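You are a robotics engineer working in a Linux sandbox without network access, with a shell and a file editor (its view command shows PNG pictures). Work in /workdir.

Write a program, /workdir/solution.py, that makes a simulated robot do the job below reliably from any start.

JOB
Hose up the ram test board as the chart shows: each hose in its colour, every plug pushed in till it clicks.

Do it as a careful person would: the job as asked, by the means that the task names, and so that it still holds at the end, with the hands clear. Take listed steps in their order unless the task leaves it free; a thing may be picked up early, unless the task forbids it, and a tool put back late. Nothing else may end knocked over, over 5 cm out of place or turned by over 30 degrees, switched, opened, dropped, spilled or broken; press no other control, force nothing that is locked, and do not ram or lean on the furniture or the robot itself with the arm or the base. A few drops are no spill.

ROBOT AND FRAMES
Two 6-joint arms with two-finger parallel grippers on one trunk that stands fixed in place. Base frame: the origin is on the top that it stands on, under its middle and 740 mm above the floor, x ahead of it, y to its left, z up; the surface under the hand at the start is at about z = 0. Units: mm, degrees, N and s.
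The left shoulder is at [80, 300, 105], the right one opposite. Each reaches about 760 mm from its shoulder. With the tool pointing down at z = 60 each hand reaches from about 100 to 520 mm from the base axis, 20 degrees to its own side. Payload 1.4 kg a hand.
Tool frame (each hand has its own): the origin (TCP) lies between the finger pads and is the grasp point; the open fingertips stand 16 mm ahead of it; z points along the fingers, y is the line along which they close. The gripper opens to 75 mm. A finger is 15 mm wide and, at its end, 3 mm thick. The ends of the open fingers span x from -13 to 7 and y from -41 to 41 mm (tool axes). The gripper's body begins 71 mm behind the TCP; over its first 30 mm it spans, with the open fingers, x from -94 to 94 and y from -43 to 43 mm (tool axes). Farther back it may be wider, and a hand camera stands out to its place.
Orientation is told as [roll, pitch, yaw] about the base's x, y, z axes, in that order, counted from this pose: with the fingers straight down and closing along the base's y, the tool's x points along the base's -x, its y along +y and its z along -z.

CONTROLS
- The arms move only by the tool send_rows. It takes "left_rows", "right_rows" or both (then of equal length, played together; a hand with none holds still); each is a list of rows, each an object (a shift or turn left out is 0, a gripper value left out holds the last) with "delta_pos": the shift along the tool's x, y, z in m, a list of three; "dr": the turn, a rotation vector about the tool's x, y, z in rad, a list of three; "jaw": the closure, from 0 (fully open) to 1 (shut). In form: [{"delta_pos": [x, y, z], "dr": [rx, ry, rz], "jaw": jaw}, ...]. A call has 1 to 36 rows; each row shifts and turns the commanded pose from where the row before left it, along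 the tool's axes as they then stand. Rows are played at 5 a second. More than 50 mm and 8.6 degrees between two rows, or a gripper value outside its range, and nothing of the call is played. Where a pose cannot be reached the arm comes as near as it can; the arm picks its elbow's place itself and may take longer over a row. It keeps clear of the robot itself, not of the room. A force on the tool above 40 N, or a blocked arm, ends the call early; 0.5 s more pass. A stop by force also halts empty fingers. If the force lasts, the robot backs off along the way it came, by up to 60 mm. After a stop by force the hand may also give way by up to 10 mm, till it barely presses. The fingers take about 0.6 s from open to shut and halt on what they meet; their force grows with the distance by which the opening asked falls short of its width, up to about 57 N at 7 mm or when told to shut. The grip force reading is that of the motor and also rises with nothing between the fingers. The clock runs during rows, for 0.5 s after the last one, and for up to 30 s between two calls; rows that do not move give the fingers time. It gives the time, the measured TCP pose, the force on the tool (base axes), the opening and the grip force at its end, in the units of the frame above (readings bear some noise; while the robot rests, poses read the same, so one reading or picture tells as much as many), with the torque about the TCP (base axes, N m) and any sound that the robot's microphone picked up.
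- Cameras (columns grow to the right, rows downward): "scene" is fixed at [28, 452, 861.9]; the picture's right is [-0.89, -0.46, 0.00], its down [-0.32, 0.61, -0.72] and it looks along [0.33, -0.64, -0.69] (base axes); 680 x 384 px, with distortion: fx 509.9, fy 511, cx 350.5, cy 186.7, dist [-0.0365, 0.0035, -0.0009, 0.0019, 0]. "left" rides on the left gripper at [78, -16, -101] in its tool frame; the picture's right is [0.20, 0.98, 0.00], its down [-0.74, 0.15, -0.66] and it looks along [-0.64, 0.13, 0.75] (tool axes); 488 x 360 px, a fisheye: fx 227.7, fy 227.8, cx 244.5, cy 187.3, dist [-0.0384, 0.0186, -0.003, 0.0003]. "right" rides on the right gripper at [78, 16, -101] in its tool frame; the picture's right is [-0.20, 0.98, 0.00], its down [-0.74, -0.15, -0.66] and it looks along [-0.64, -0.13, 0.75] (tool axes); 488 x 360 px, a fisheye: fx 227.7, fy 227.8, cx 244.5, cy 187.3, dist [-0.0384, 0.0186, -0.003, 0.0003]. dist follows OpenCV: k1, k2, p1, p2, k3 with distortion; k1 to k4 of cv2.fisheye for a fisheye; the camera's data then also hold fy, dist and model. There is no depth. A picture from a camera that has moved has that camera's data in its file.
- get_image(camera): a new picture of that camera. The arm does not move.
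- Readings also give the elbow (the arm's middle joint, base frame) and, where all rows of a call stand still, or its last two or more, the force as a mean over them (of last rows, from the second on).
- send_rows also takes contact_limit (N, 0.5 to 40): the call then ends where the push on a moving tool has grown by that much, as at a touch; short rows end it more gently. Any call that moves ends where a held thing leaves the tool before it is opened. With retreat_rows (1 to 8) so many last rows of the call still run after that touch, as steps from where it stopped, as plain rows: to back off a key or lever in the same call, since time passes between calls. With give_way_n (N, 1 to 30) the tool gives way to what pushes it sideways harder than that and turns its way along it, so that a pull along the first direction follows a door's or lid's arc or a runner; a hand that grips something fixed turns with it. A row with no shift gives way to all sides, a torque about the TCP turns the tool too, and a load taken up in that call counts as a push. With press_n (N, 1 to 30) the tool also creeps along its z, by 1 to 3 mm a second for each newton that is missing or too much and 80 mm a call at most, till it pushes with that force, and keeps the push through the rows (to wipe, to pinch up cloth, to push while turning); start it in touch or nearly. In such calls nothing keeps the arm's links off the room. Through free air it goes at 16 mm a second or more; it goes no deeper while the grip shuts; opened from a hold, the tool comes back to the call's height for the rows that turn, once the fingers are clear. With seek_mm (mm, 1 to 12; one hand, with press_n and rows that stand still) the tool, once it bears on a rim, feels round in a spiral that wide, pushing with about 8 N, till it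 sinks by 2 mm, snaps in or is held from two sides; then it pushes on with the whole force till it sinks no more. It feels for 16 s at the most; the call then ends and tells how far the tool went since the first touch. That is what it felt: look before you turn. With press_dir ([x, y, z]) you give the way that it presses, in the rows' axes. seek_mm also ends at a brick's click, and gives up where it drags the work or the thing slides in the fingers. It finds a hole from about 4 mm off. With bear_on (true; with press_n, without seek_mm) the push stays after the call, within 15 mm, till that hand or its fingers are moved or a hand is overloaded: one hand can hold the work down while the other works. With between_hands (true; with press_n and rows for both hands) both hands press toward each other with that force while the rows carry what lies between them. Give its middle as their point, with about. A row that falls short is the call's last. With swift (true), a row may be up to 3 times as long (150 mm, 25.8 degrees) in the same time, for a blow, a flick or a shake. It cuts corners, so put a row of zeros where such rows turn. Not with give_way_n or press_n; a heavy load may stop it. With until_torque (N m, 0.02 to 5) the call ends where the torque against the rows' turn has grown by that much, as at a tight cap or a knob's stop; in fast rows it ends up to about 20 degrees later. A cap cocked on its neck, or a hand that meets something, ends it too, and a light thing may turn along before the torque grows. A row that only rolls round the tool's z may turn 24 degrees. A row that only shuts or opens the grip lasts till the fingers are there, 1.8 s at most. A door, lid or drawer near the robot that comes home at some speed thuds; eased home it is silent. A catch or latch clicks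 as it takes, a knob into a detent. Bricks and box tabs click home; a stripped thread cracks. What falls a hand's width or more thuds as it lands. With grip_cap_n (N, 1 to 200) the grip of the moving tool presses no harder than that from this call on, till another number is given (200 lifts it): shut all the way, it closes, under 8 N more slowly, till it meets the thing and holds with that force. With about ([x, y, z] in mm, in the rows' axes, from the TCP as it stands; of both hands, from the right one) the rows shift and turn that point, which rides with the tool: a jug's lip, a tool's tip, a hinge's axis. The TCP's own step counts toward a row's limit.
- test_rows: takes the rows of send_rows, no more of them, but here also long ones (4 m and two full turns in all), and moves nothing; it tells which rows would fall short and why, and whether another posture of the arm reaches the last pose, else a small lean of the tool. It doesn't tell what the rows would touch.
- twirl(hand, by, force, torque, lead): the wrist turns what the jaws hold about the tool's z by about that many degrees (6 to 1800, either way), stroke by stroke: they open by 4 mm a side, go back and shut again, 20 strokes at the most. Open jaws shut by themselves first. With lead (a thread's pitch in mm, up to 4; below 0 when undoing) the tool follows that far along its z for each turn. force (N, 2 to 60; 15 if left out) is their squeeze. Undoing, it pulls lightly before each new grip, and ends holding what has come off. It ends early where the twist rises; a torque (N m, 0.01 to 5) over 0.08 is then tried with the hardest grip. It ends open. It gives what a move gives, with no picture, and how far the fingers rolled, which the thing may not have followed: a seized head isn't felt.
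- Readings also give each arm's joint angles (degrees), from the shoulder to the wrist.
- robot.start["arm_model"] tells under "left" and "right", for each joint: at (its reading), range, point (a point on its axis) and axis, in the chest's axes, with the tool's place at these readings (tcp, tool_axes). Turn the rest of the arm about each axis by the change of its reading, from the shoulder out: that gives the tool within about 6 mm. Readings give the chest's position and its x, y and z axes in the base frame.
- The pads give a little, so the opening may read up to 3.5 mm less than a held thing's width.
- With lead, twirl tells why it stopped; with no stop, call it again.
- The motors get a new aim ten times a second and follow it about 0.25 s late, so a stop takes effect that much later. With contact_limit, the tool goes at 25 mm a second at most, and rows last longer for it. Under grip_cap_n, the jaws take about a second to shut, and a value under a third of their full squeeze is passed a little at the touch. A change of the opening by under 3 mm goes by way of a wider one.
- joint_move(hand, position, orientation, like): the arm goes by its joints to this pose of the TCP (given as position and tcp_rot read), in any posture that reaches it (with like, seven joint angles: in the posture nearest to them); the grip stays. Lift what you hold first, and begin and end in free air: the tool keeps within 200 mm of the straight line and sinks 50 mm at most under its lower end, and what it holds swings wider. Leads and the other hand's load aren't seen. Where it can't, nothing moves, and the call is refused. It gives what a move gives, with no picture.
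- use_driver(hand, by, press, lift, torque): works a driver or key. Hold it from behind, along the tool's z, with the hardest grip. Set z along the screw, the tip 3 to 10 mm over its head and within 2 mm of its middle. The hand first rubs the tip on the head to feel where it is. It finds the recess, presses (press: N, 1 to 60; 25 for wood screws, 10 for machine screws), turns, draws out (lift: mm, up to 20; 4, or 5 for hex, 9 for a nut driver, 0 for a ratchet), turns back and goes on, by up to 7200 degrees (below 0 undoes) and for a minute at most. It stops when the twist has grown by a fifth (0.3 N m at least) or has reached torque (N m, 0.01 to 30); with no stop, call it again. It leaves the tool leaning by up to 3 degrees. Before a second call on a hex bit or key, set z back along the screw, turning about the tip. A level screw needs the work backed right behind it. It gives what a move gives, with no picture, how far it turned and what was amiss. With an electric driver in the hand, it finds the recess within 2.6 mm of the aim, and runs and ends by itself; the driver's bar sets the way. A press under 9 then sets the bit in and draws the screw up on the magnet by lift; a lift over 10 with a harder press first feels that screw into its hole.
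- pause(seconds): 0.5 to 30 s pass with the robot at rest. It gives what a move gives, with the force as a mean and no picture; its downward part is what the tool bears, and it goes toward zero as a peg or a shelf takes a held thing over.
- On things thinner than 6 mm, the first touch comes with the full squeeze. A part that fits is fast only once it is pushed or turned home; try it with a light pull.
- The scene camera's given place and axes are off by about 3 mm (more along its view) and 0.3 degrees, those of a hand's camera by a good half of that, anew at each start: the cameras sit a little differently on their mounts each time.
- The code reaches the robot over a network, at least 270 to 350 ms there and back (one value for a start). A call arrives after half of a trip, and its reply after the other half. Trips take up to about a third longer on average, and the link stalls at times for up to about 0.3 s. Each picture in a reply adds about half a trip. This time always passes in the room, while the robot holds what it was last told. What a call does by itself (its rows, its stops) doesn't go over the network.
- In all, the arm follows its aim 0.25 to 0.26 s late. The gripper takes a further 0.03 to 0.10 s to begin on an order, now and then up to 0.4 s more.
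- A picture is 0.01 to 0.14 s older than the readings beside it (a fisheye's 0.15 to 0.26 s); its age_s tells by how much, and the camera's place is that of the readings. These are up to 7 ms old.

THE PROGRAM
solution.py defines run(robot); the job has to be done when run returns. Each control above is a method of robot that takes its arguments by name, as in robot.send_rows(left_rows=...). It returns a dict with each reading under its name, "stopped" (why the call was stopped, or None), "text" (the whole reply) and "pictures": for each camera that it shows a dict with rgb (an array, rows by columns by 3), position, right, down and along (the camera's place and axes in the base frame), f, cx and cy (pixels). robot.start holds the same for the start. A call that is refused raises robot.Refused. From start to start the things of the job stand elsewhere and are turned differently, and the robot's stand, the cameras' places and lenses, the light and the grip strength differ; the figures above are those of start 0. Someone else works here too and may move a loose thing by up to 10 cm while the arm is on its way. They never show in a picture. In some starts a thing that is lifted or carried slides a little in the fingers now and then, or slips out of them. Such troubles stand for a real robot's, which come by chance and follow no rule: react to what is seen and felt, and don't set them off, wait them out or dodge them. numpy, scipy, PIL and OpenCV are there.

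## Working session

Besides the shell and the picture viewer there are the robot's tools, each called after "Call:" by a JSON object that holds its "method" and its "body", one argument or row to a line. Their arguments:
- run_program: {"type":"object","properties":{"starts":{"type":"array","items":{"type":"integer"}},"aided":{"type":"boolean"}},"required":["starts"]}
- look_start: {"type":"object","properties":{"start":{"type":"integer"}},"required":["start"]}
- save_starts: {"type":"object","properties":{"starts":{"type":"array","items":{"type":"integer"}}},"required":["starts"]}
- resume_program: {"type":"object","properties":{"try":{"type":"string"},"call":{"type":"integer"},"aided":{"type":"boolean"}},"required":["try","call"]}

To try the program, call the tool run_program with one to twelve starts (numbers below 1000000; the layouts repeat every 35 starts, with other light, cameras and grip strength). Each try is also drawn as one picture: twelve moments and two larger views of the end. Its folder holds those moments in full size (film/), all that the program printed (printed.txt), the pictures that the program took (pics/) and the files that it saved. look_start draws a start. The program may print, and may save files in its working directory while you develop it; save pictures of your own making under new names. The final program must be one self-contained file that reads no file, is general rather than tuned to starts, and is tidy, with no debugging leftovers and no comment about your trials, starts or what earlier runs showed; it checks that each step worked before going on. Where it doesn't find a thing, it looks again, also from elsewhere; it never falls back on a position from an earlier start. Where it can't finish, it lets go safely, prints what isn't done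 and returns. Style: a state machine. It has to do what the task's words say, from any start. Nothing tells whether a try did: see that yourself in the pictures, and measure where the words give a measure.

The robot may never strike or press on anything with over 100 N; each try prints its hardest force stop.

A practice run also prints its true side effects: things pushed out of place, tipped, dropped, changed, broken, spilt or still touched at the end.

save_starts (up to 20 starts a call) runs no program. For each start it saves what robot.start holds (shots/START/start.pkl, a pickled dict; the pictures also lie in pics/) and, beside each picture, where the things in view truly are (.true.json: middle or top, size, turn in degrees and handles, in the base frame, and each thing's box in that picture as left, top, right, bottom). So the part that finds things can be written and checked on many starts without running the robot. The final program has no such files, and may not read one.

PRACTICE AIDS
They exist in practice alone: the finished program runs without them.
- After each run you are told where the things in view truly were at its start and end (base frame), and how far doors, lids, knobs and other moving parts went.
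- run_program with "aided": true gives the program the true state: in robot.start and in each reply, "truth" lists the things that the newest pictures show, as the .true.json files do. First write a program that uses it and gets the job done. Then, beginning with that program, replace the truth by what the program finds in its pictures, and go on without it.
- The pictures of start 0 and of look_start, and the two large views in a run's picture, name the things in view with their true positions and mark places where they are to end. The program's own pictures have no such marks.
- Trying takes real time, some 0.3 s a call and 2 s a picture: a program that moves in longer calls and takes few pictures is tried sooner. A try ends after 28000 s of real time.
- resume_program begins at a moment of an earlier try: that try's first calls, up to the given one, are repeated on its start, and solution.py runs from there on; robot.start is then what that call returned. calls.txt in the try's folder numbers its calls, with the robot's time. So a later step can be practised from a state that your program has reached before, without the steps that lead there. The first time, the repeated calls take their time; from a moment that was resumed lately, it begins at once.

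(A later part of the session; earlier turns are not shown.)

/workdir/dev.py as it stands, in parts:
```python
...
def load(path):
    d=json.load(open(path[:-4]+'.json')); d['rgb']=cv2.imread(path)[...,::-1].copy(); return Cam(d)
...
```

```bash
cd /workdir; cat src/p4.py; cat ports0.py; cat dev.py mont.py topview.py
```

```text
import time,pickle
def rows_between(poses):
    out=[]
    for P,Q in zip(poses,poses[1:]):
        D=np.linalg.inv(P)@Q
        out.append({'delta_pos':(D[:3,3]/1000).tolist(),'dr':Rot.from_matrix(D[:3,:3]).as_rotvec().tolist()})
    return out
def run(robot):
    S={'r':robot.start}; LOG=[]
    def meas(h): return pose(from_rpy(S['r'][h+'_tcp_rot']),S['r'][h+'_position'])
    def log(tag,h,T,r):
        LOG.append(dict(tag=tag,h=h,cmd=T,r={k:v for k,v in r.items() if k not in('text','truth')}))
    rng=np.random.default_rng(1)
    ch=[t for t in robot.start['truth'] if t['name']=='hose chart']
    cam=Cam(robot.start['pictures']['scene'])
    res=2; xs=np.arange(560,50,-res); ys=np.arange(300,-500,-res); X,Y=np.meshgrid(xs,ys,indexing='ij')
    uv=cam.proj(np.stack([X,Y,np.full_like(X,43)],-1)).astype(np.float32); im=cv2.remap(cam.rgb,uv[...,0],uv[...,1],cv2.INTER_CUBIC).astype(np.float32)
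    tm=np.zeros((80,150),np.float32)
    def rect(x0,x1,y0,y1,v): tm[int((80-x1)/res):int((80-x0)/res),int((150-y1)/res):int((150-y0)/res)]=v
    rect(29,71,7,126,1);rect(29,71,-126,-7,1);rect(-81,-39,-134,76,1)
    s=cv2.matchTemplate(np.clip(im[...,2]-np.abs(im[...,0]-im[...,2]),0,150),tm,cv2.TM_CCOEFF_NORMED); r,c=np.unravel_index(s.argmax(),s.shape)
    B=np.array([560-r*res-80,300-c*res-150,43.]); LOG.append(B)
    park={'left':([300,330,150],[0,-30,0]),'right':([300,-380,150],[0,-30,0])}
    for h in park: robot.joint_move(hand=h,position=park[h][0],orientation=park[h][1])
    for h,n in (('right',22),('left',14)):
        k=0
        while k<n:
            az=np.degrees(np.arctan2(B[1]+300*SIDE[h],B[0]-60))
            o=[rng.uniform(-20,20),rng.uniform(-50,15),az+rng.uniform(-70,70)]
            R=from_rpy(o); look=R@[-0.35,0,0.93]; aim=B+[rng.uniform(-50,30),rng.uniform(-70,70),0]
            C=aim-look*rng.uniform(150,260); p=C-R@[78,0,-101]; T=pose(R,p)
            if p[2]<90 or C[2]<110 or p[0]>B[0]+80 or margin(ik(h,T))<6: continue
            try: S['r']=robot.joint_move(hand=h,position=p.tolist(),orientation=o)
            except robot.Refused as e: continue
            k+=1; log('jm',h,T,S['r'])
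            if k%2==0:
                q=ik(h,T); amp=np.array([1,1,1,1.5,1.5,2.])*(1 if k%4==0 else .6)
                seq=[1,1,-.8,-.8,.6,.6,-.45,-.45,.3,.3,-.15,-.15,0] if k%3 else [1,-1,.7,-.7,.45,-.45,.2,0]
                S['r']=robot.send_rows(**{h+'_rows':rows_between([T]+[fk(h,q+amp*a) for a in seq])}); log(f'dither{len(seq)}_{amp[0]}',h,T,S['r'])
            log('img',h,T,robot.get_image(camera=h))
        robot.joint_move(hand=h,position=park[h][0],orientation=park[h][1])
    pickle.dump(LOG,open('log.pkl','wb'))
from dev import *
from scipy.optimize import least_squares
NAMES=['NOSE1','TAIL1','TAIL2','NOSE2','OUT','P','A1','B1','A2','B2']
PORTS=np.array([[55,107,0],[55,27,0],[55,-27,0],[55,-107,0],[-55,145,0],[-55,55,0],[-55,13,0],[-55,-29,0],[-55,-71,0],[-55,-113,0.]])
def rect(cam,T,c,hx,hy,res):
    xs=c[0]+np.arange(-hx,hx+1e-6,res); ys=c[1]+np.arange(-hy,hy+1e-6,res); X,Y=np.meshgrid(xs,ys,indexing='ij')
    uv=cam.proj(np.stack([X,Y,np.full_like(X,c[2])],-1),T).astype(np.float32)
    return cv2.remap(cam.rgb.astype(np.float32),uv[...,0],uv[...,1],cv2.INTER_LINEAR),xs,ys
def ringk(r0,r1,res):
    n=int(14/res); y,x=np.mgrid[-n:n+1,-n:n+1]*res; r=np.hypot(x,y)
    k=np.clip((r-r0)/res+.5,0,1)*np.clip((r1-r)/res+.5,0,1); return (k/k.sum()).astype(np.float32)
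def rings(cam,T,c,res=1.0,pad=50):
    im,xs,ys=rect(cam,T,c,60+pad,150+pad,res)
    Y=((im[...,0]+im[...,1])/2-im[...,2])/(cv2.blur(im.mean(2),(25,25))+25)
    f=lambda a,b: cv2.filter2D(Y,-1,ringk(a,b,res))
    ring,cen,out=f(4.2,7.8),f(-1,3),f(10,13)
    osd=np.sqrt(np.maximum(cv2.filter2D(Y*Y,-1,ringk(10.5,13,res))-f(10.5,13)**2,0))
    s=ring-0.25*cen-0.75*out; q=s-1.0*osd
    mx=(s==cv2.dilate(s,np.ones((11,11))))&(q>0.04)&(ring-cen>0.01)
    P=[]
    for i,j in zip(*np.nonzero(mx)):
        if 0<i<s.shape[0]-1 and 0<j<s.shape[1]-1:
            di=.5*(s[i-1,j]-s[i+1,j])/(s[i-1,j]-2*s[i,j]+s[i+1,j]); dj=.5*(s[i,j-1]-s[i,j+1])/(s[i,j-1]-2*s[i,j]+s[i,j+1])
            P.append([xs[i]+di*res,ys[j]+dj*res,c[2],q[i,j]])
    return np.array(P).reshape(-1,4),im
def nudge(T,x,c):
    R=Rot.from_rotvec(x[:3]).as_matrix(); return pose(R@T[:3,:3],T[:3,3]+x[3:6])
def locate(cam,c):
    M=PORTS+c; P,im=rings(cam,cam.T,c)
    if len(P)<4: return None
    z=P[:,0]+1j*P[:,1]; m=M[:,0]+1j*M[:,1]; best=(0,)
    pairs=[(i,j) for i in range(len(z)) for j in range(10) if abs(z[i]-m[j])<50]
    for a,(i,j) in enumerate(pairs):
        for k,l in pairs[:a]:
            if i==k or j==l: continue
            g=(z[i]-z[k])/(m[j]-m[l])
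            if abs(g-1)>.2: continue
            d=np.abs(((m-m[j])*g+z[i])[:,None]-z[None]); sc=np.exp(-(d.min(1)/7)**2).sum()
            if sc>best[0]: best=(sc,d)
    if best[0]<3: return None
    d=best[1]; T=cam.T
    for it in range(3):
        ok=d.min(1)<(11 if it==0 else 5); uv=cam.proj(P[d.argmin(1)[ok],:3],T)
        if ok.sum()<4: return None
        f=lambda x: np.r_[(cam.proj(M[ok],nudge(cam.T,x,c))-uv).ravel(),x[:3]/0.06*.3,x[3:]/15*.3]
        r=least_squares(f,np.zeros(6),loss='soft_l1'); T=nudge(cam.T,r.x,c)
        if it<2:
            P,im=rings(cam,T,c,pad=20); d=np.linalg.norm(M[:,None]-P[None,:,:3],axis=-1)
    return T,ok,uv,r.fun[:-6].std(),r.x
if __name__=='__main__':
    D=[]
    for st in (31,25):
        L=pickle.load(open(f'runs/006_start{st}/log.pkl','rb')); B=L[0]
        for e in L[1:]:
            if e['tag']!='img': continue
            h=e['h']; cam=Cam(e['r']['pictures'][h]); o=locate(cam,B)
            q=np.delete(e['r'][h+'_joint angles'],2) if h+'_joint angles' in e['r'] else None
            if o is None: print('none'); continue
            if st==31: print(st,h,o[1].sum(),round(o[3],2),np.degrees(o[4][:3]),o[4][3:])
            cam.rgb=None; D.append(dict(st=st,h=h,cam=cam,ok=o[1],uv=o[2],T=o[0],q=q,B=B,r={k:v for k,v in e['r'].items() if k!='pictures'},cmd=e['cmd']))
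    print(D[0]['r'].keys())
    pickle.dump(D,open('calib.pkl','wb'))
import json,glob,os,pickle
exec(open('/workdir/src/kin.py').read()); exec(open('/workdir/src/cam.py').read())
np.set_printoptions(precision=2,suppress=True,linewidth=200)
def load(path):
    d=json.load(open(path[:-4]+'.json')); d['rgb']=cv2.imread(path)[...,::-1].copy(); return Cam(d)
def pic(run,n):
    return load([f for f in glob.glob(f'/workdir/runs/{run:03d}_*/pics/*.png') if int(os.path.basename(f).split('_')[0])==n][0])
def save(im,name='a',s=1):
    if s!=1: im=cv2.resize(im,None,fx=s,fy=s,interpolation=cv2.INTER_CUBIC)
    cv2.imwrite(f'/workdir/view/{name}.png',im[...,::-1] if im.ndim==3 else im)
import sys,glob
from PIL import Image, ImageDraw
def mont(files,out,cols=3,scale=1.0,crop=None):
    ims=[Image.open(f).convert('RGB') for f in files]
    if crop: ims=[i.crop(crop) for i in ims]
    ims=[i.resize((int(i.width*scale),int(i.height*scale)),Image.LANCZOS) for i in ims]
    w=max(i.width for i in ims);h=max(i.height for i in ims)
    W=Image.new('RGB',(w*cols,h*((len(ims)+cols-1)//cols)))
    for k,(i,f) in enumerate(zip(ims,files)):
        ImageDraw.Draw(i).text((3,3),f.split('/')[-1],fill=(255,255,0)); W.paste(i,((k%cols)*w,(k//cols)*h))
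    W.save(out)
if __name__=='__main__':
    run=glob.glob(f'runs/{sys.argv[1]}_*')[0]
    fs=sorted(glob.glob(run+'/pics/*.png'))
    sel=[]
    for a in sys.argv[2].split(','):
        lo,hi=(a.split('-')+[a])[:2]
        sel+=[f for f in fs if int(lo)<=int(f.split('/')[-1].split('_')[0])<=int(hi)]
    mont(sel,'view/a.png',int(sys.argv[3]) if len(sys.argv)>3 else 3,float(sys.argv[4]) if len(sys.argv)>4 else 1,tuple(map(int,sys.argv[5].split(','))) if len(sys.argv)>5 else None)
import json,pickle,glob,os
import numpy as np, cv2
def proj(cam,P):
    P=np.asarray(P,float); d=P-cam['position']
    x=d@cam['right']; y=d@cam['down']; z=d@cam['along']
    k=cam['dist']
    if cam['model']=='fisheye':
        r=np.hypot(x,y); th=np.arctan2(r,z); t2=th*th
        td=th*(1+t2*(k[0]+t2*(k[1]+t2*(k[2]+t2*k[3]))))
        s=td/np.maximum(r,1e-9); u=x*s; v=y*s
    else:
        a=x/z;b=y/z;r2=a*a+b*b; g=1+r2*(k[0]+r2*(k[1]+r2*k[4]))
        u=a*g+2*k[2]*a*b+k[3]*(r2+2*a*a); v=b*g+k[2]*(r2+2*b*b)+2*k[3]*a*b
    return np.stack([cam['f']*u+cam['cx'],cam['fy']*v+cam['cy']],-1)
def top(cam,z=5,x0=-100,x1=800,y0=-750,y1=550,res=2):
    xs=np.arange(x1,x0,-res); ys=np.arange(y1,y0,-res)
    X,Y=np.meshgrid(xs,ys,indexing='ij')
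    uv=proj(cam,np.stack([X,Y,np.full_like(X,z)],-1)).astype(np.float32)
    return cv2.remap(cam['rgb'],uv[...,0],uv[...,1],cv2.INTER_CUBIC)
if __name__=='__main__':
    ids=[i for i in range(35) if os.path.exists(f'shots/{i}/start.pkl')]
    for g in range(0,len(ids),12):
        W=np.zeros((450*4,650*3,3),np.uint8)
        for k,i in enumerate(ids[g:g+12]):
            d=pickle.load(open(f'shots/{i}/start.pkl','rb'))
            im=top(d['scene'] if 'scene' in d else d['pictures']['scene']).copy()
            T={}
            for f in glob.glob(f'/workdir/shots/{i}/pics/*.true.json'):
                for t in json.load(open(f))['things']:
                    T[(t['name'],tuple(t['centre']))]=t
            for (n,c) in T:
                if 'plug' in n: cv2.circle(im,(int((550-c[1])/2),int((800-c[0])/2)),8,{'bla':(0,0,0),'blu':(0,0,255),'ora':(255,100,0)}[n[:3]],1)
            cv2.putText(im,str(i),(5,25),0,1,(255,0,0),2)
            W[(k//3)*450:(k//3+1)*450,(k%3)*650:(k%3+1)*650]=im
        cv2.imwrite(f'view/t{g}.png',W[...,::-1])
    for i in ids[22:]:
        d=pickle.load(open(f'/workdir/shots/{i}/start.pkl','rb'))
        T={}
        for f in glob.glob(f'/workdir/shots/{i}/pics/*.true.json'):
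            for t in json.load(open(f))['things']:
                T[(t['name'],tuple(t['centre']))]=t
        print(i,'L',[round(x) for x in d['left_position']],'R',[round(x) for x in d['right_position']],'cam',d['scene']['position'].round())
        print('    ',' '.join(f"{k[0][:3]}({k[1][0]:.0f},{k[1][1]:.0f},{k[1][2]:.0f})" for k in T if 'plug' in k[0]))
```

View /workdir/start0/pics/000_scene.png

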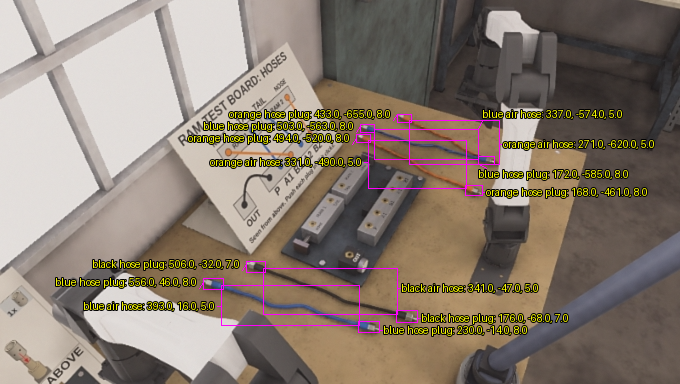

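```bash
cd /workdir; ls view runs/005_start3 runs/005_start3/pics runs/004_start3/pics; cat src/p3.py; cat t5.py
```

```text
runs/004_start3/pics:
000_left.json
000_left.png
000_right.json
000_right.png
000_scene.json
000_scene.png
002_right.json
002_right.png
004_right.json
004_right.png
006_right.json
006_right.png
009_left.json
009_left.png
011_left.json
011_left.png
014_left.json
014_left.png
016_right.json
016_right.png
018_left.json
018_left.png
019_right.json
019_right.png
020_scene.json
020_scene.png
022_left.json
022_left.png
023_scene.json
023_scene.png

runs/005_start3:
calls.txt
film
film.png
pics
printed.txt
solution.py

runs/005_start3/pics:
000_left.json
000_left.png
000_right.json
000_right.png
000_scene.json
000_scene.png
017_left.json
017_left.png
020_left.json
020_left.png
021_right.json
021_right.png
023_left.json
023_left.png
025_left.json
025_left.png
026_right.json
026_right.png
029_left.json
029_left.png
030_right.json
030_right.png
033_left.json
033_left.png
034_right.json
034_right.png
035_scene.json
035_scene.png
037_left.json
037_left.png
038_right.json
038_right.png
039_scene.json
039_scene.png

view:
a.png
b.png
m0.png
m12.png
m18.png
m6.png
t0.png
t12.png
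t24.png
import time
np.set_printoptions(precision=1,suppress=True,linewidth=200)
def run(robot):
    t0=time.time(); S={'r':robot.start}
    def meas(h): return pose(from_rpy(S['r'][h+'_tcp_rot']),S['r'][h+'_position'])
    def rep(tag,h):
        r=S['r']; print(round(time.time()-t0,1),r['t'],tag,h,r[h+'_position'],r[h+'_tcp_rot'],'F',r[h+'_force'],'o',r[h+'_opening'],r[h+'_gripper_force'],r['stopped'],[v for k,v in r.items() if 'sound' in k or 'heard' in k])
    def rows(h,rs,**kw):
        S['r']=getattr(robot,'send_rows')(**{h+'_rows':rs},**kw)
    def line(h,T,n,jaw=None,**kw):
        A=meas(h); rv=Rot.from_matrix(A[:3,:3].T@T[:3,:3]).as_rotvec(); rs=[]; P=A
        for i in range(1,n+1):
            Q=pose(A[:3,:3]@Rot.from_rotvec(rv*i/n).as_matrix(),A[:3,3]+(T[:3,3]-A[:3,3])*i/n)
            D=np.linalg.inv(P)@Q; P=Q
            rs.append({'delta_pos':(D[:3,3]/1000).tolist(),'dr':Rot.from_matrix(D[:3,:3]).as_rotvec().tolist()})
            if jaw is not None: rs[-1]['jaw']=jaw
        rows(h,rs,**kw); rep('line '+str(T[:3,3]),h)
    def jm(h,p,o):
        S['r']=robot.joint_move(hand=h,position=p,orientation=o); rep('jm '+str(p),h)
    def img(*cs):
        for c in cs: r=robot.get_image(camera=c)
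        if 'truth' in r: print([(t['centre'],t['yaw'],t['tilt']) for t in r['truth'] if t['name']=='black hose plug'])
    tr=[t for t in robot.start['truth'] if t['name']=='black hose plug']; tr.sort(key=lambda t:t['centre'][0])
    c=np.array(tr[0]['centre']); yaw=tr[0]['yaw']+90
    h='left'
    jm('right',[330,-20,170],[0,-50,75])
    G=pose(from_rpy([0,28,yaw]),c+[3,0,9])
    pre=G.copy(); pre[:3,3]-=G[:3,2]*40
    jm(h,pre[:3,3].tolist(),to_rpy(pre[:3,:3]).tolist())
    for i in range(6):
        rows(h,[{'delta_pos':[0,0.001,0]}]); rep('step',h)
    for i in range(6):
        rows(h,[{'delta_pos':[0,-0.001,0]}]); rep('step',h)
    img('left')
    line(h,G,5,jaw=0.5); img('left','right')
    rows(h,[{'jaw':1}]*2); rep('close',h); img('left')
    T=G.copy(); T[2,3]+=50; line(h,T,5); img('left','right')
    T=pose(from_rpy([0,-10,yaw]),c+[30,0,150]); line(h,T,10); img('left','right')
    T=pose(from_rpy([0,-60,yaw]),c+[80,0,150]); line(h,T,10); img('left','right','scene')
    T=pose(from_rpy([0,-60,yaw]),c+[80,0,350]); line(h,T,10); img('left','right','scene')
    print(S['r']['text'])
from ports0 import *
D=pickle.load(open('calib.pkl','rb'))
def frames(hand,q):
    s=SIDE[hand]; q=np.radians(q); P=[];A=[]
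    p=np.array([60.0,-300.0*s,105.0]); P.append(p);A.append([0,0,s]); R=rz(s*q[0]); p=p+R[:,0]*20
    P.append(p);A.append(R[:,1]); R=R@ry(q[1]); p=p+R[:,2]*UPPER
    P.append(p);A.append(R[:,1]); R=R@ry(q[2]-np.pi/2); p=p+R@[245.0,0,60.0]
    P.append(p);A.append(R[:,1]); R=R@ry(q[3]); p=p+R[:,0]*LINK
    P.append(p);A.append(-s*R[:,2]); R=R@rz(-s*(q[4]-np.pi/2))
    P.append(p);A.append(s*R[:,0]); R=R@rx(s*q[5])@FLANGE
    return np.array(P),np.array(A),pose(R,p+R@WRIST_TO_TCP)
def grav(hand,q):
    P,A,T=frames(hand,q); R=T[:3,:3]
    ms=[(1.4,(P[1]+P[2])/2,1),(1.0,(P[2]+P[3])/2,2),(.45,P[4]+0*R[:,2],3),(.4,P[4]+R[:,2]*10,4),(.7,P[4]+R@[5,0,75],5)]
    return np.array([sum(np.cross(c-P[j],[0,0,-9.81*m])@A[j] for m,c,k in ms if k>=j)/1000 for j in range(6)])
MOUNT={}
for st in (31,25):
    L=pickle.load(open(f'runs/006_start{st}/log.pkl','rb'))[1:]
    prev=None; k=0; DD=[d for d in D if d['st']==st]
    for e in L:
        if e['tag']=='img':
            for d in DD:
                if np.allclose(d['cmd'],e['cmd']): d['Tm']=pose(from_rpy(prev['r'][d['h']+'_tcp_rot']),prev['r'][d['h']+'_position']); d['qm']=np.delete(prev['r'][d['h']+'_joint angles'],2); d['tag']=prev['tag']
        prev=e
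    for h in ('right','left'):
        X=np.array([np.linalg.inv(d['Tm'])@d['cam'].T for d in DD if d['h']==h]); M=pose(Rot.from_matrix(X[:,:3,:3]).mean().as_matrix(),X[:,:3,3].mean(0)); MOUNT[st,h]=M
        print(st,h,M[:3,3],X[:,:3,3].std(0),Rot.from_matrix(M[:3,:3]).as_rotvec(degrees=True))
        for d in DD:
            if d['h']==h: d['q']=ik(h,d['cam'].T@np.linalg.inv(M)); d['g']=grav(h,d['q']); d['dir']=np.sign(ik(h,d['cmd'])-d['q'])*(d['tag']=='jm')
def fit(st,use):
    DD=[d for d in D if d['st']==st]
    def model(x,d):
        o=4+(d['h']=='left')*30; p=x[o:o+30]
        q=d['q']+p[:6]+p[6:12]*d['g']*use[0]+p[12:18]*np.tanh(d['g']/.1)*use[1]+p[18:24]*d['dir']*use[2]
        T=fk(d['h'],q)@MOUNT[st,d['h']]@pose(Rot.from_rotvec(p[24:27],degrees=True).as_matrix(),p[27:30])
        Bm=pose(rz(np.radians(x[3])),d['B']+x[:3]); return np.linalg.inv(Bm)@T
    sig=np.r_[20,20,10,3,np.tile(np.r_[[3]*6,[1]*6,[1]*6,[1]*6,[.2]*3,[1.7]*3],2)]
    f=lambda x: np.concatenate([(d['cam'].proj(PORTS[d['ok']],model(x,d))-d['uv']).ravel() for d in DD]+[x/sig*1.0])
    r=least_squares(f,np.zeros(64),x_scale=sig); x=r.x
    E=np.array([np.r_[Rot.from_matrix(model(x,d)[:3,:3]@d['T'][:3,:3].T).as_rotvec(degrees=True),model(x,d)[:3,3]+d['B']-d['T'][:3,3]] for d in DD])
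    print(st,use,'px',r.fun[:-64].std().round(2),'err',E.std(0),'board',x[:4]+np.r_[DD[0]['B'],0])
    for o in (4,34): print('    ',*[x[o+k:o+k+6] for k in range(0,30,6) if k in(0,24) or use[k//6-1]])
for st in (31,25):
    for use in ((0,0,0),(1,0,0),(1,1,0),(1,1,1)): fit(st,use)
print(np.array([d['g'] for d in D]).mean(0),np.array([d['g'] for d in D]).std(0))
```

View /workdir/view/t0.png

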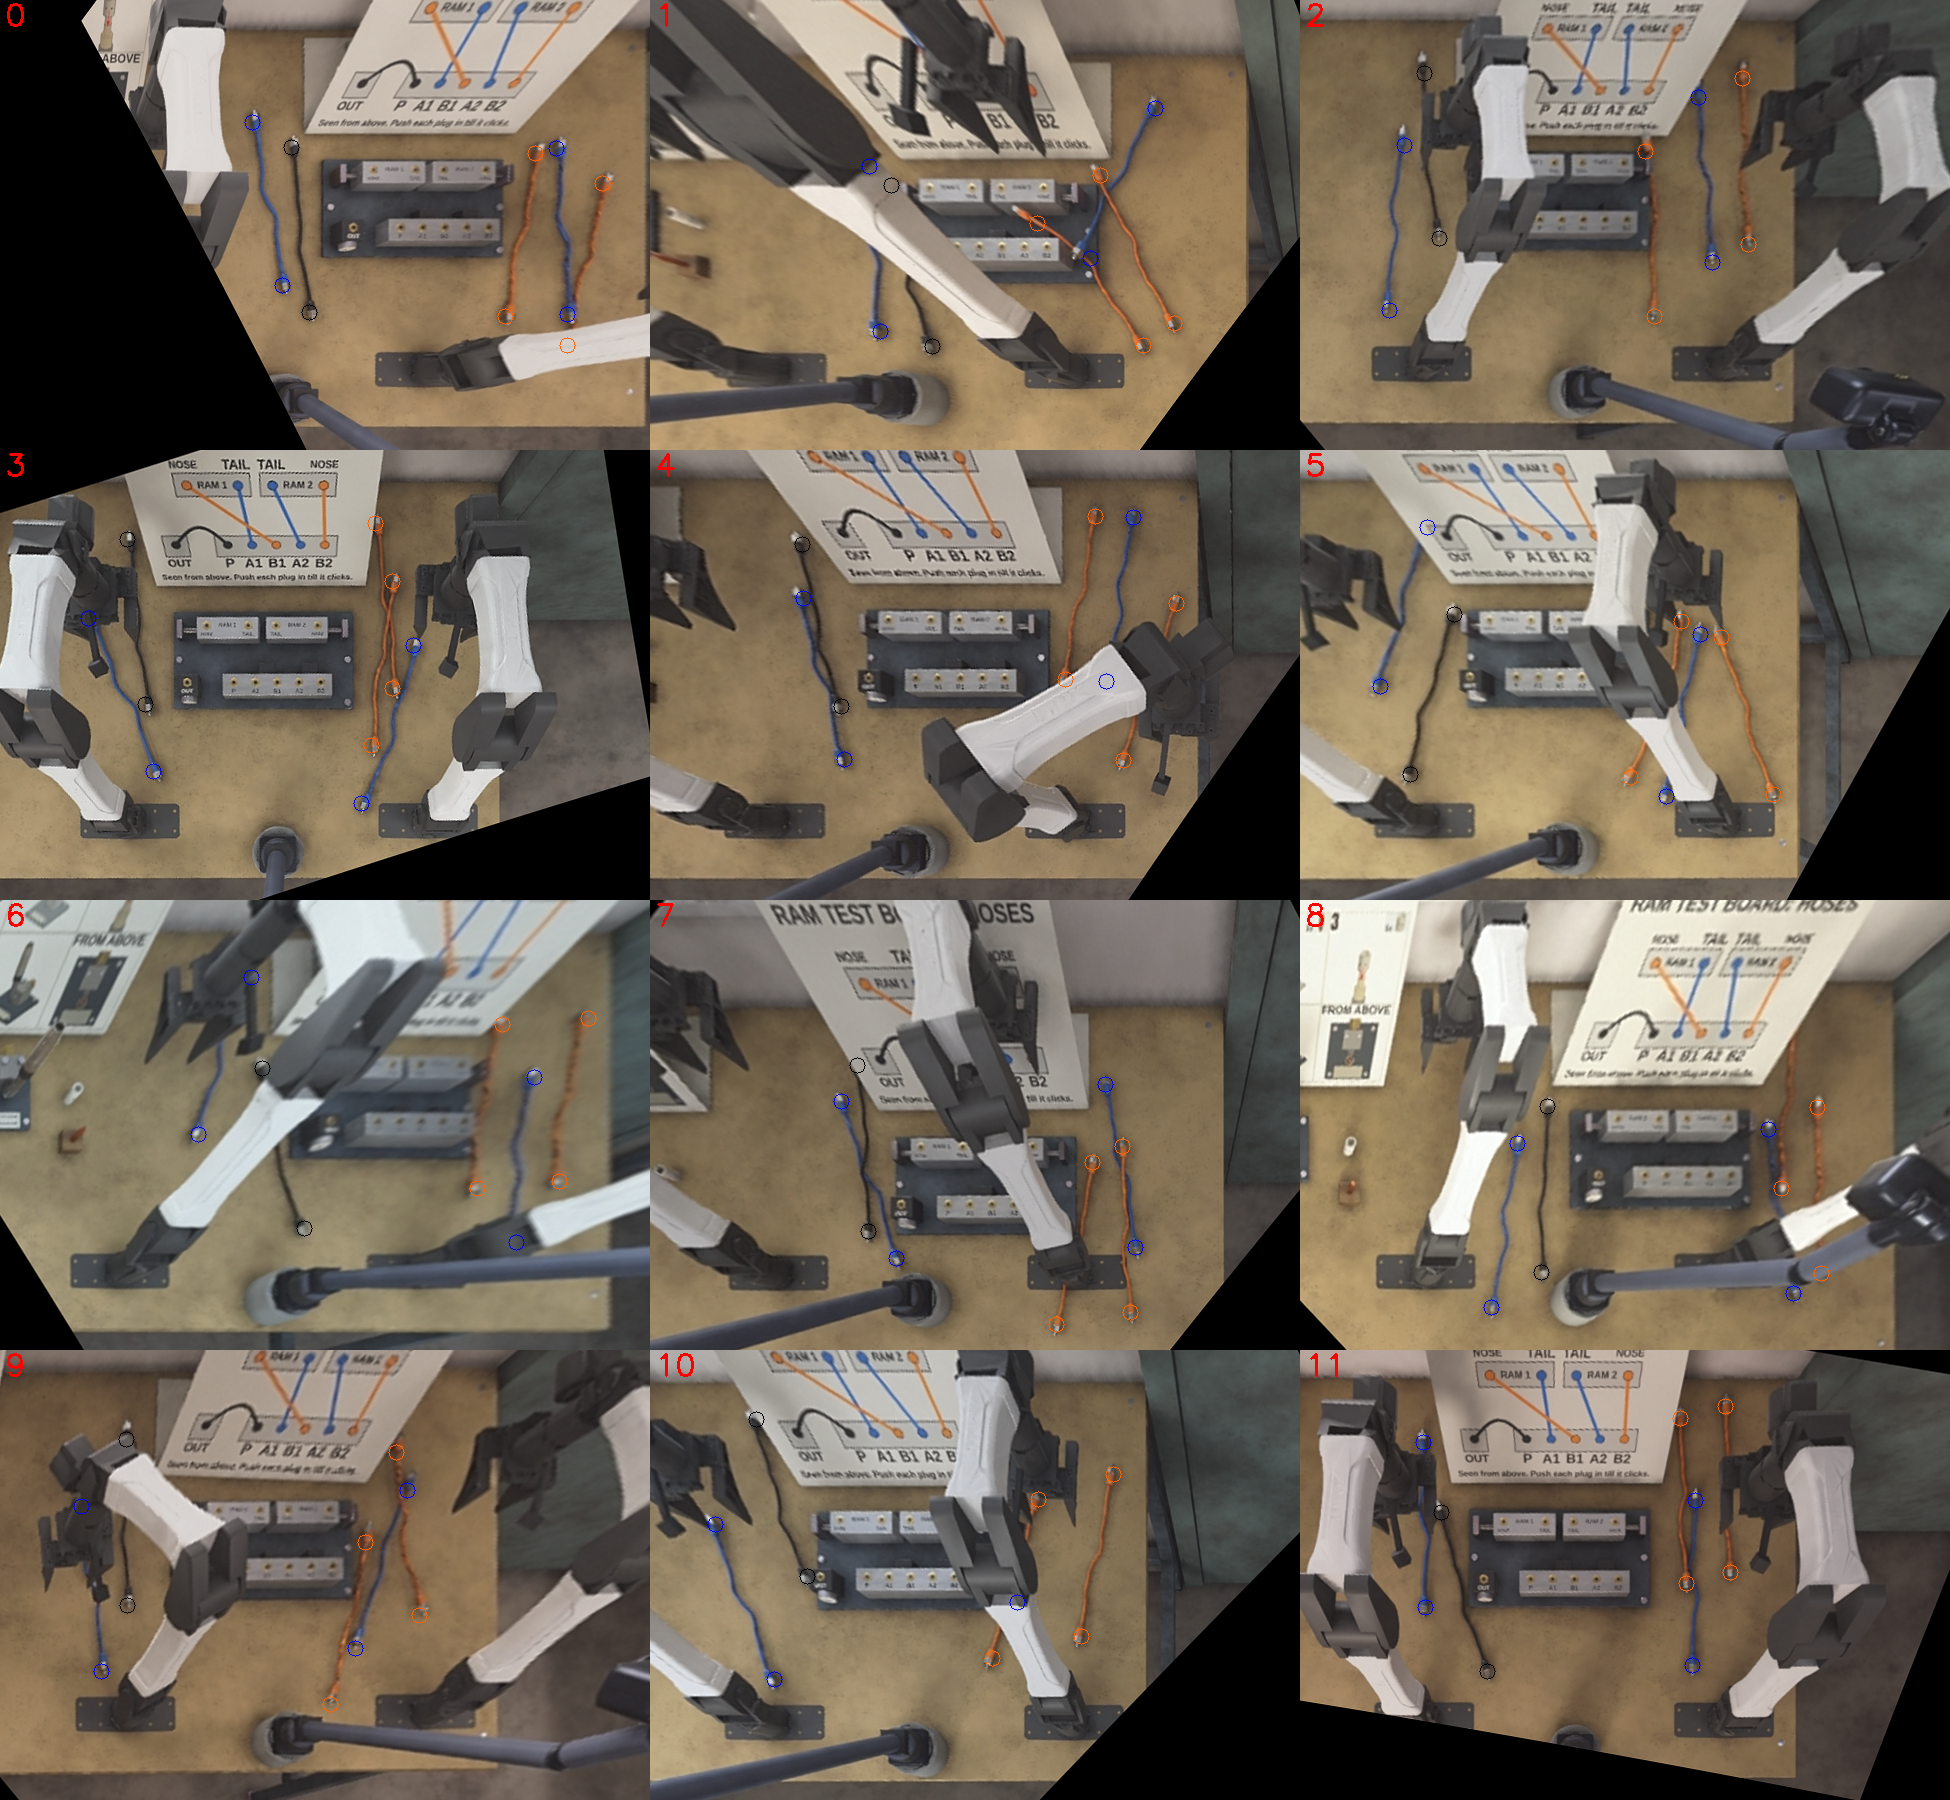

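```bash
cd /workdir; python3 -c "
from mont import mont
import glob
fs=sorted(glob.glob('runs/005_start3/pics/0[1-3]*.png'))
fs=[f for f in fs if 'scene' not in f]
mont(fs,'view/a.png',4,1.0)"
```

```text
(no output)
```

View /workdir/view/a.png

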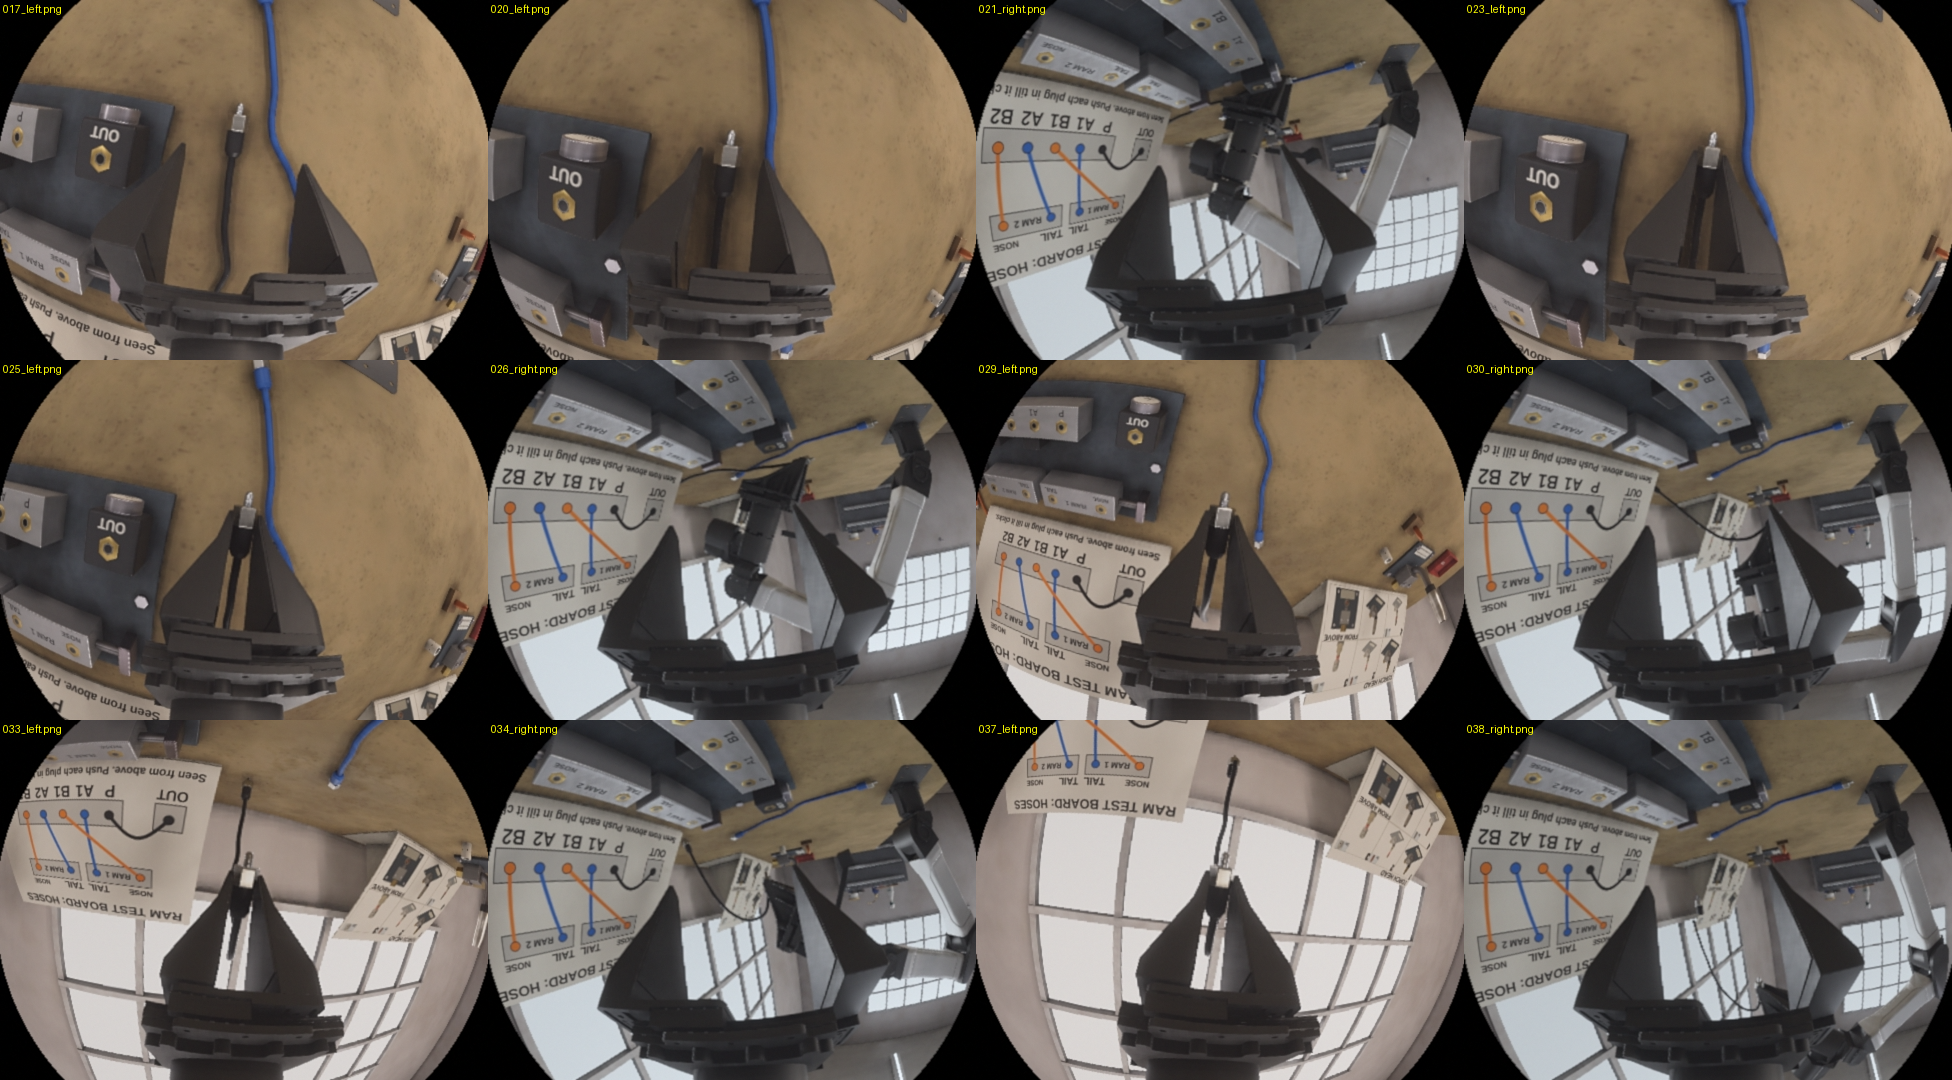

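```bash
cd /workdir; tail -32 runs/005_start3/printed.txt | cut -c1-330; cat k1.py; python3 - <<'E'
import json
d=json.load(open('shots/3/pics/000_scene.true.json'))
print(d.keys()); print(d['things'][:3])
E
```

```text
20.4 17.1 line [295. 260.  16.] left [294.5, 260.8, 17.7] [0.1, 28.3, 5.9] F [5.0, 0.2, 2.1] o 38.0 0.2 None []
[([292.0, 260.0, 7.0], -84.0, 92), ([621.0, 296.0, 7.0], -84.0, 90)]
27.5 19.4 close left [294.2, 259.8, 17.4] [0.1, 28.4, 5.7] F [-0.7, 1.0, 0.6] o 14.9 56.5 None []
[([291.0, 263.0, 7.0], -86.0, 92), ([621.0, 296.0, 7.0], -84.0, 90)]
33.0 21.6 line [295. 260.  66.] left [293.9, 258.8, 59.4] [0.0, 28.2, 6.1] F [0.3, -0.1, -1.5] o 14.9 55.6 None []
[([291.0, 261.0, 49.0], -85.0, 92), ([617.0, 296.0, 7.0], -83.0, 91)]
42.5 25.4 line [322. 260. 157.] left [321.9, 258.6, 161.6] [-0.4, -8.8, 6.3] F [3.4, 0.7, 2.5] o 14.9 55.8 None []
[([324.0, 262.0, 149.0], -66.0, 55), ([585.0, 292.0, 16.0], -106.0, 42)]
52.8 29.3 line [372. 260. 157.] left [370.5, 259.5, 156.2] [-0.4, -60.2, 6.5] F [0.7, 0.1, -0.1] o 14.9 55.7 None []
[([381.0, 264.0, 145.0], -55.0, 4), ([555.0, 288.0, 20.0], -109.0, 18)]
64.8 33.4 line [372. 260. 357.] left [370.5, 261.2, 355.7] [0.2, -60.7, 5.9] F [-1.4, 0.1, -3.8] o 14.9 56.6 None []
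[([380.0, 263.0, 346.0], -56.0, 4), ([514.0, 286.0, 180.0], -106.0, 7)]
t: 33.4
left_position: [370.5, 261.2, 355.7]
left_tcp_rot: [0.2, -60.7, 5.9]
left_force: [-1.4, 0.1, -3.8]
left_moment: [-0.05, -0.07, 0.04]
left_opening: 14.9
left_gripper_force: 56.6
left_joint angles: [15.5, -18.7, 0.0, 83.5, 56.4, 108.6, 10.8]
left_elbow: [-2.7, 317.4, 354.5]
right_position: [331.0, -19.4, 169.1]
right_tcp_rot: [0.1, -50.0, 74.7]
right_force: [0.6, 0.8, 0.1]
right_moment: [0.01, -0.02, 0.04]
right_opening: 75.2
right_gripper_force: 0.0
right_joint angles: [37.0, -3.4, 0.0, 108.3, 31.8, 61.9, -26.5]
right_elbow: [62.8, -293.9, 367.6]
left joints allow a turn about the tool's z of: [130.0, -110.0]
chest position: [0.0, -0.1, 105.0]
chest axes: [[1.0, 0.0, 0.0], [0.0, 1.0, 0.0], [0.0, 0.0, 1.0]]
import sys; sys.path.insert(0,'src')
from kin import *
np.set_printoptions(precision=1,suppress=True,linewidth=200)
print(fk('right',[-62.2,21.7,80.2,77.9,90.4,-61.9])); print(ik('right',pose(from_rpy([-0.4,.3,-.3]),[187.9,-627.7,118.6])))
print(ik('left',pose(from_rpy([-0.4,.6,0]),[398.2,295.7,116.3])))
print('pitch range (neg = forward) vs radius, z')
for z in (8,70,120,200):
  for r in (50,100,150,200,250,300,350,400,450,500,550,600,650):
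    ok=[p for p in range(-100,80) if margin(ik('right',pose(from_rpy([0,p,0]),[60+r,-300,z])))>2]
    print(z,r,(min(ok),max(ok)) if ok else None,end=' | ')
  print()
dict_keys(['time_s', 'things'])
[{'name': 'black air hose', 'centre': [456.0, 281.0, 5.0], 'corners': [[312.0, 263.0, 6.0], [312.0, 263.0, 6.0], [600.0, 294.0, 7.0], [600.0, 294.0, 7.0]], 'top_z': 7.0, 'box': [247, 55, 279, 169]}, {'name': 'black hose plug', 'centre': [292.0, 260.0, 7.0], 'size': [14.0, 17.0, 42.0], 'yaw': -84.0, 'tilt': 92, 'foot_top_z': [-4.0, 19.0], 'box': [242, 169, 251, 188]}, {'name': 'black hose plug', 'centre': [621.0, 296.0, 7.0], 'size': [14.0, 17.0, 42.0], 'yaw': -84.0, 'tilt': 90, 'foot_top_z': [-4.0, 18.0], 'box': [276, 41, 285, 57]}]
```

```bash
cd /workdir; python3 t5.py 2>&1 | tail -32; python3 k1.py | head -40
```

```text
31 right [  77.3    16.75 -100.4 ] [0.52 0.57 0.44] [-29.45 -36.22  96.85]
31 left [  77.91  -15.98 -100.59] [0.36 0.42 0.39] [-34.3  -27.99  74.69]
25 right [  77.65   16.76 -100.62] [0.43 0.44 0.45] [-29.48 -36.24  96.82]
25 left [  78.17  -16.16 -100.67] [0.54 0.35 0.36] [-34.33 -27.99  74.73]
31 (0, 0, 0) px 0.86 err [0.15 0.35 0.17 0.96 0.64 1.42] board [ 381.74 -120.01   43.54   -0.29]
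     [-1.07 -0.38  1.02  0.21 -2.11 -1.72] [-0.17 -0.27 -0.22 -0.71  0.92 -1.31]
     [ 0.23  0.58  0.34  0.08  0.32 -0.42] [ 0.03  0.38  0.34 -0.49  4.28  1.49]
31 (1, 0, 0) px 0.77 err [0.27 0.38 0.15 0.99 0.89 1.36] board [ 379.69 -118.47   45.15   -0.09]
     [-0.7  -1.55  0.29  0.57 -2.07 -1.61] [-0.    0.11  0.12  0.28  0.72  0.06] [-0.18 -0.25 -0.2  -0.88  0.08 -0.22]
     [ 0.31 -1.53  1.2   0.02  0.29 -0.29] [-0.    0.11 -0.03  0.42  1.58  0.18] [-0.18  0.41  0.36 -0.41  2.49  2.92]
31 (1, 1, 0) px 0.73 err [0.29 0.35 0.15 0.89 0.98 1.35] board [ 380.   -118.2    44.26   -0.04]
     [-0.71 -1.16  0.65  0.41 -2.11 -1.67] [-0.    0.09  0.04  0.3  -0.36 -0.03] [-0.   -0.13  0.07  0.12  0.25 -0.33] [-0.25 -0.2  -0.14 -1.14 -0.39 -0.11]
     [ 0.27 -1.33  1.53 -0.08  0.3  -0.27] [-0.    0.1  -0.09  0.47  1.03  0.06] [-0.   -0.15  0.17 -0.05  0.14  0.59] [-0.18  0.4   0.35 -0.33  2.07  3.04]
31 (1, 1, 1) px 0.56 err [0.28 0.34 0.16 0.91 1.01 1.26] board [ 380.72 -117.6    45.76    0.04]
     [-0.64 -0.98  0.34  0.66 -2.03 -1.69] [-0.    0.07  0.03  0.38 -0.22 -0.01] [-0.   -0.11  0.04  0.05  0.28 -0.11] [-0.09  0.   -0.06 -0.07  0.09 -0.08] [-0.29 -0.21 -0.15 -1.09 -0.23 -0.02]
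     [ 0.24 -1.17  1.58 -0.01  0.42 -0.29] [ 0.    0.11 -0.16  0.49  0.63  0.05] [-0.   -0.13  0.18  0.01  0.05  0.52] [-0.16 -0.    0.06 -0.05 -0.04  0.06] [-0.24  0.23  0.19  0.01  3.33  1.49]
25 (0, 0, 0) px 0.62 err [0.19 0.93 0.17 1.81 0.59 1.8 ] board [ 342.57 -113.26   42.24    1.28]
     [ 1.58  0.06  0.39 -3.33  0.41 -1.5 ] [-0.3  -0.06 -0.08  0.39  3.45 -1.37]
     [-0.59  0.79 -0.16  0.44  2.15 -1.59] [-0.13  0.04  0.11 -1.67 -0.6  -0.01]
25 (1, 0, 0) px 0.57 err [0.23 0.97 0.19 1.75 0.74 1.97] board [ 342.21 -114.73   42.26    1.04]
     [ 1.39 -0.84 -0.4  -3.08  0.4  -1.48] [-0.    0.08  0.17  0.13  1.12  0.03] [-0.35 -0.06 -0.08  0.47  2.32 -0.17]
     [-0.52  0.59 -2.2   0.44  1.99 -1.79] [ 0.    0.03  0.31  0.03 -0.2  -0.  ] [-0.13  0.11  0.19 -1.96 -0.96  0.18]
25 (1, 1, 0) px 0.57 err [0.23 0.97 0.19 1.75 0.74 1.98] board [ 342.16 -114.77   42.28    1.04]
     [ 1.38 -0.72 -0.31 -3.09  0.4  -1.49] [0.   0.08 0.16 0.13 1.   0.01] [ 0.   -0.13 -0.03 -0.01  0.02  0.06] [-0.36 -0.06 -0.07  0.47  2.36 -0.22]
     [-0.51  0.54 -2.02  0.5   1.99 -1.78] [ 0.    0.03  0.32  0.02 -0.11  0.  ] [-0.    0.06 -0.22 -0.06 -0.02  0.02] [-0.13  0.11  0.19 -1.96 -0.93  0.17]
25 (1, 1, 1) px 0.49 err [0.22 0.97 0.19 1.76 0.7  1.94] board [ 342.21 -114.54   42.      1.04]
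     [ 1.4  -0.71 -0.23 -3.1   0.42 -1.48] [0.   0.08 0.14 0.18 1.07 0.05] [ 0.   -0.14 -0.03  0.01  0.04  0.49] [-0.01 -0.02 -0.04 -0.03  0.06 -0.06] [-0.37 -0.06 -0.08  0.62  2.2   0.01]
     [-0.49  0.43 -2.22  0.47  2.   -1.8 ] [-0.    0.05  0.36  0.    0.17  0.03] [-0.    0.05 -0.25  0.04 -0.04  0.29] [-0.06 -0.04 -0.06  0.   -0.05 -0.03] [-0.16  0.09  0.16 -1.72 -1.23  0.28]
[ 0.    6.9   5.58  0.55 -0.    0.  ] [0.   3.11 0.36 0.36 0.17 0.01]
[[  -1.     0.    -0.   187.8]
 [   0.     1.    -0.  -628.1]
 [   0.    -0.    -1.   118.4]
 [   0.     0.     0.     1. ]]
[-62.1  21.6  80.3  77.9  90.5 -61.8]
[ 0.5 25.3 75.6 79.7 89.6  0.5]
pitch range (neg = forward) vs radius, z
8 50 (-27, 79) | 8 100 (-37, 74) | 8 150 (-49, 58) | 8 200 (-50, 47) | 8 250 (-55, 37) | 8 300 (-64, 29) | 8 350 (-77, 20) | 8 400 (-80, 12) | 8 450 (-83, 3) | 8 500 (-87, -8) | 8 550 (-92, -19) | 8 600 (-98, -31) | 8 650 (-100, -42) | 
70 50 (-31, 64) | 70 100 (-45, 47) | 70 150 (-55, 38) | 70 200 (-67, 31) | 70 250 (-69, 25) | 70 300 (-74, 18) | 70 350 (-87, 12) | 70 400 (-88, 5) | 70 450 (-91, -3) | 70 500 (-94, -13) | 70 550 (-98, -24) | 70 600 (-100, -35) | 70 650 (-100, -46) | 
120 50 (-31, -21) | 120 100 (-50, 12) | 120 150 (-61, 17) | 120 200 (-72, 16) | 120 250 (-81, 12) | 120 300 (-84, 8) | 120 350 (-95, 3) | 120 400 (-96, -3) | 120 450 (-97, -10) | 120 500 (-100, -19) | 120 550 (-100, -29) | 120 600 (-100, -40) | 120 650 (-100, -51) | 
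200 50 None | 200 100 (-50, -27) | 200 150 (-74, -15) | 200 200 (-84, -9) | 200 250 (-100, -8) | 200 300 (-100, -9) | 200 350 (-100, -12) | 200 400 (-100, -16) | 200 450 (-100, -22) | 200 500 (-100, -30) | 200 550 (-100, -40) | 200 600 (-100, -49) | 200 650 (-100, -59) | 
```

```bash
cd /workdir; python3 -c "
from mont import mont
import glob
fs=sorted(glob.glob('runs/004_start3/pics/0[012]*.png'))
fs=[f for f in fs if int(f.split('/')[-1][:3]) in (16,18,19,20,22,23)]
mont(fs,'view/a.png',3,1.0)"; cat runs/004_start3/calls.txt | cut -c1-200 | tail -12
```

```text
10 8.9 s get_image
11 10.6 s joint_move
12 10.9 s get_image
13 12.4 s joint_move
14 12.7 s get_image
15 14.2 s joint_move
16 14.4 s get_image
17 15.0 s get_image
18 15.4 s get_image
19 17.0 s joint_move
20 17.3 s get_image
21 17.8 s get_image
```

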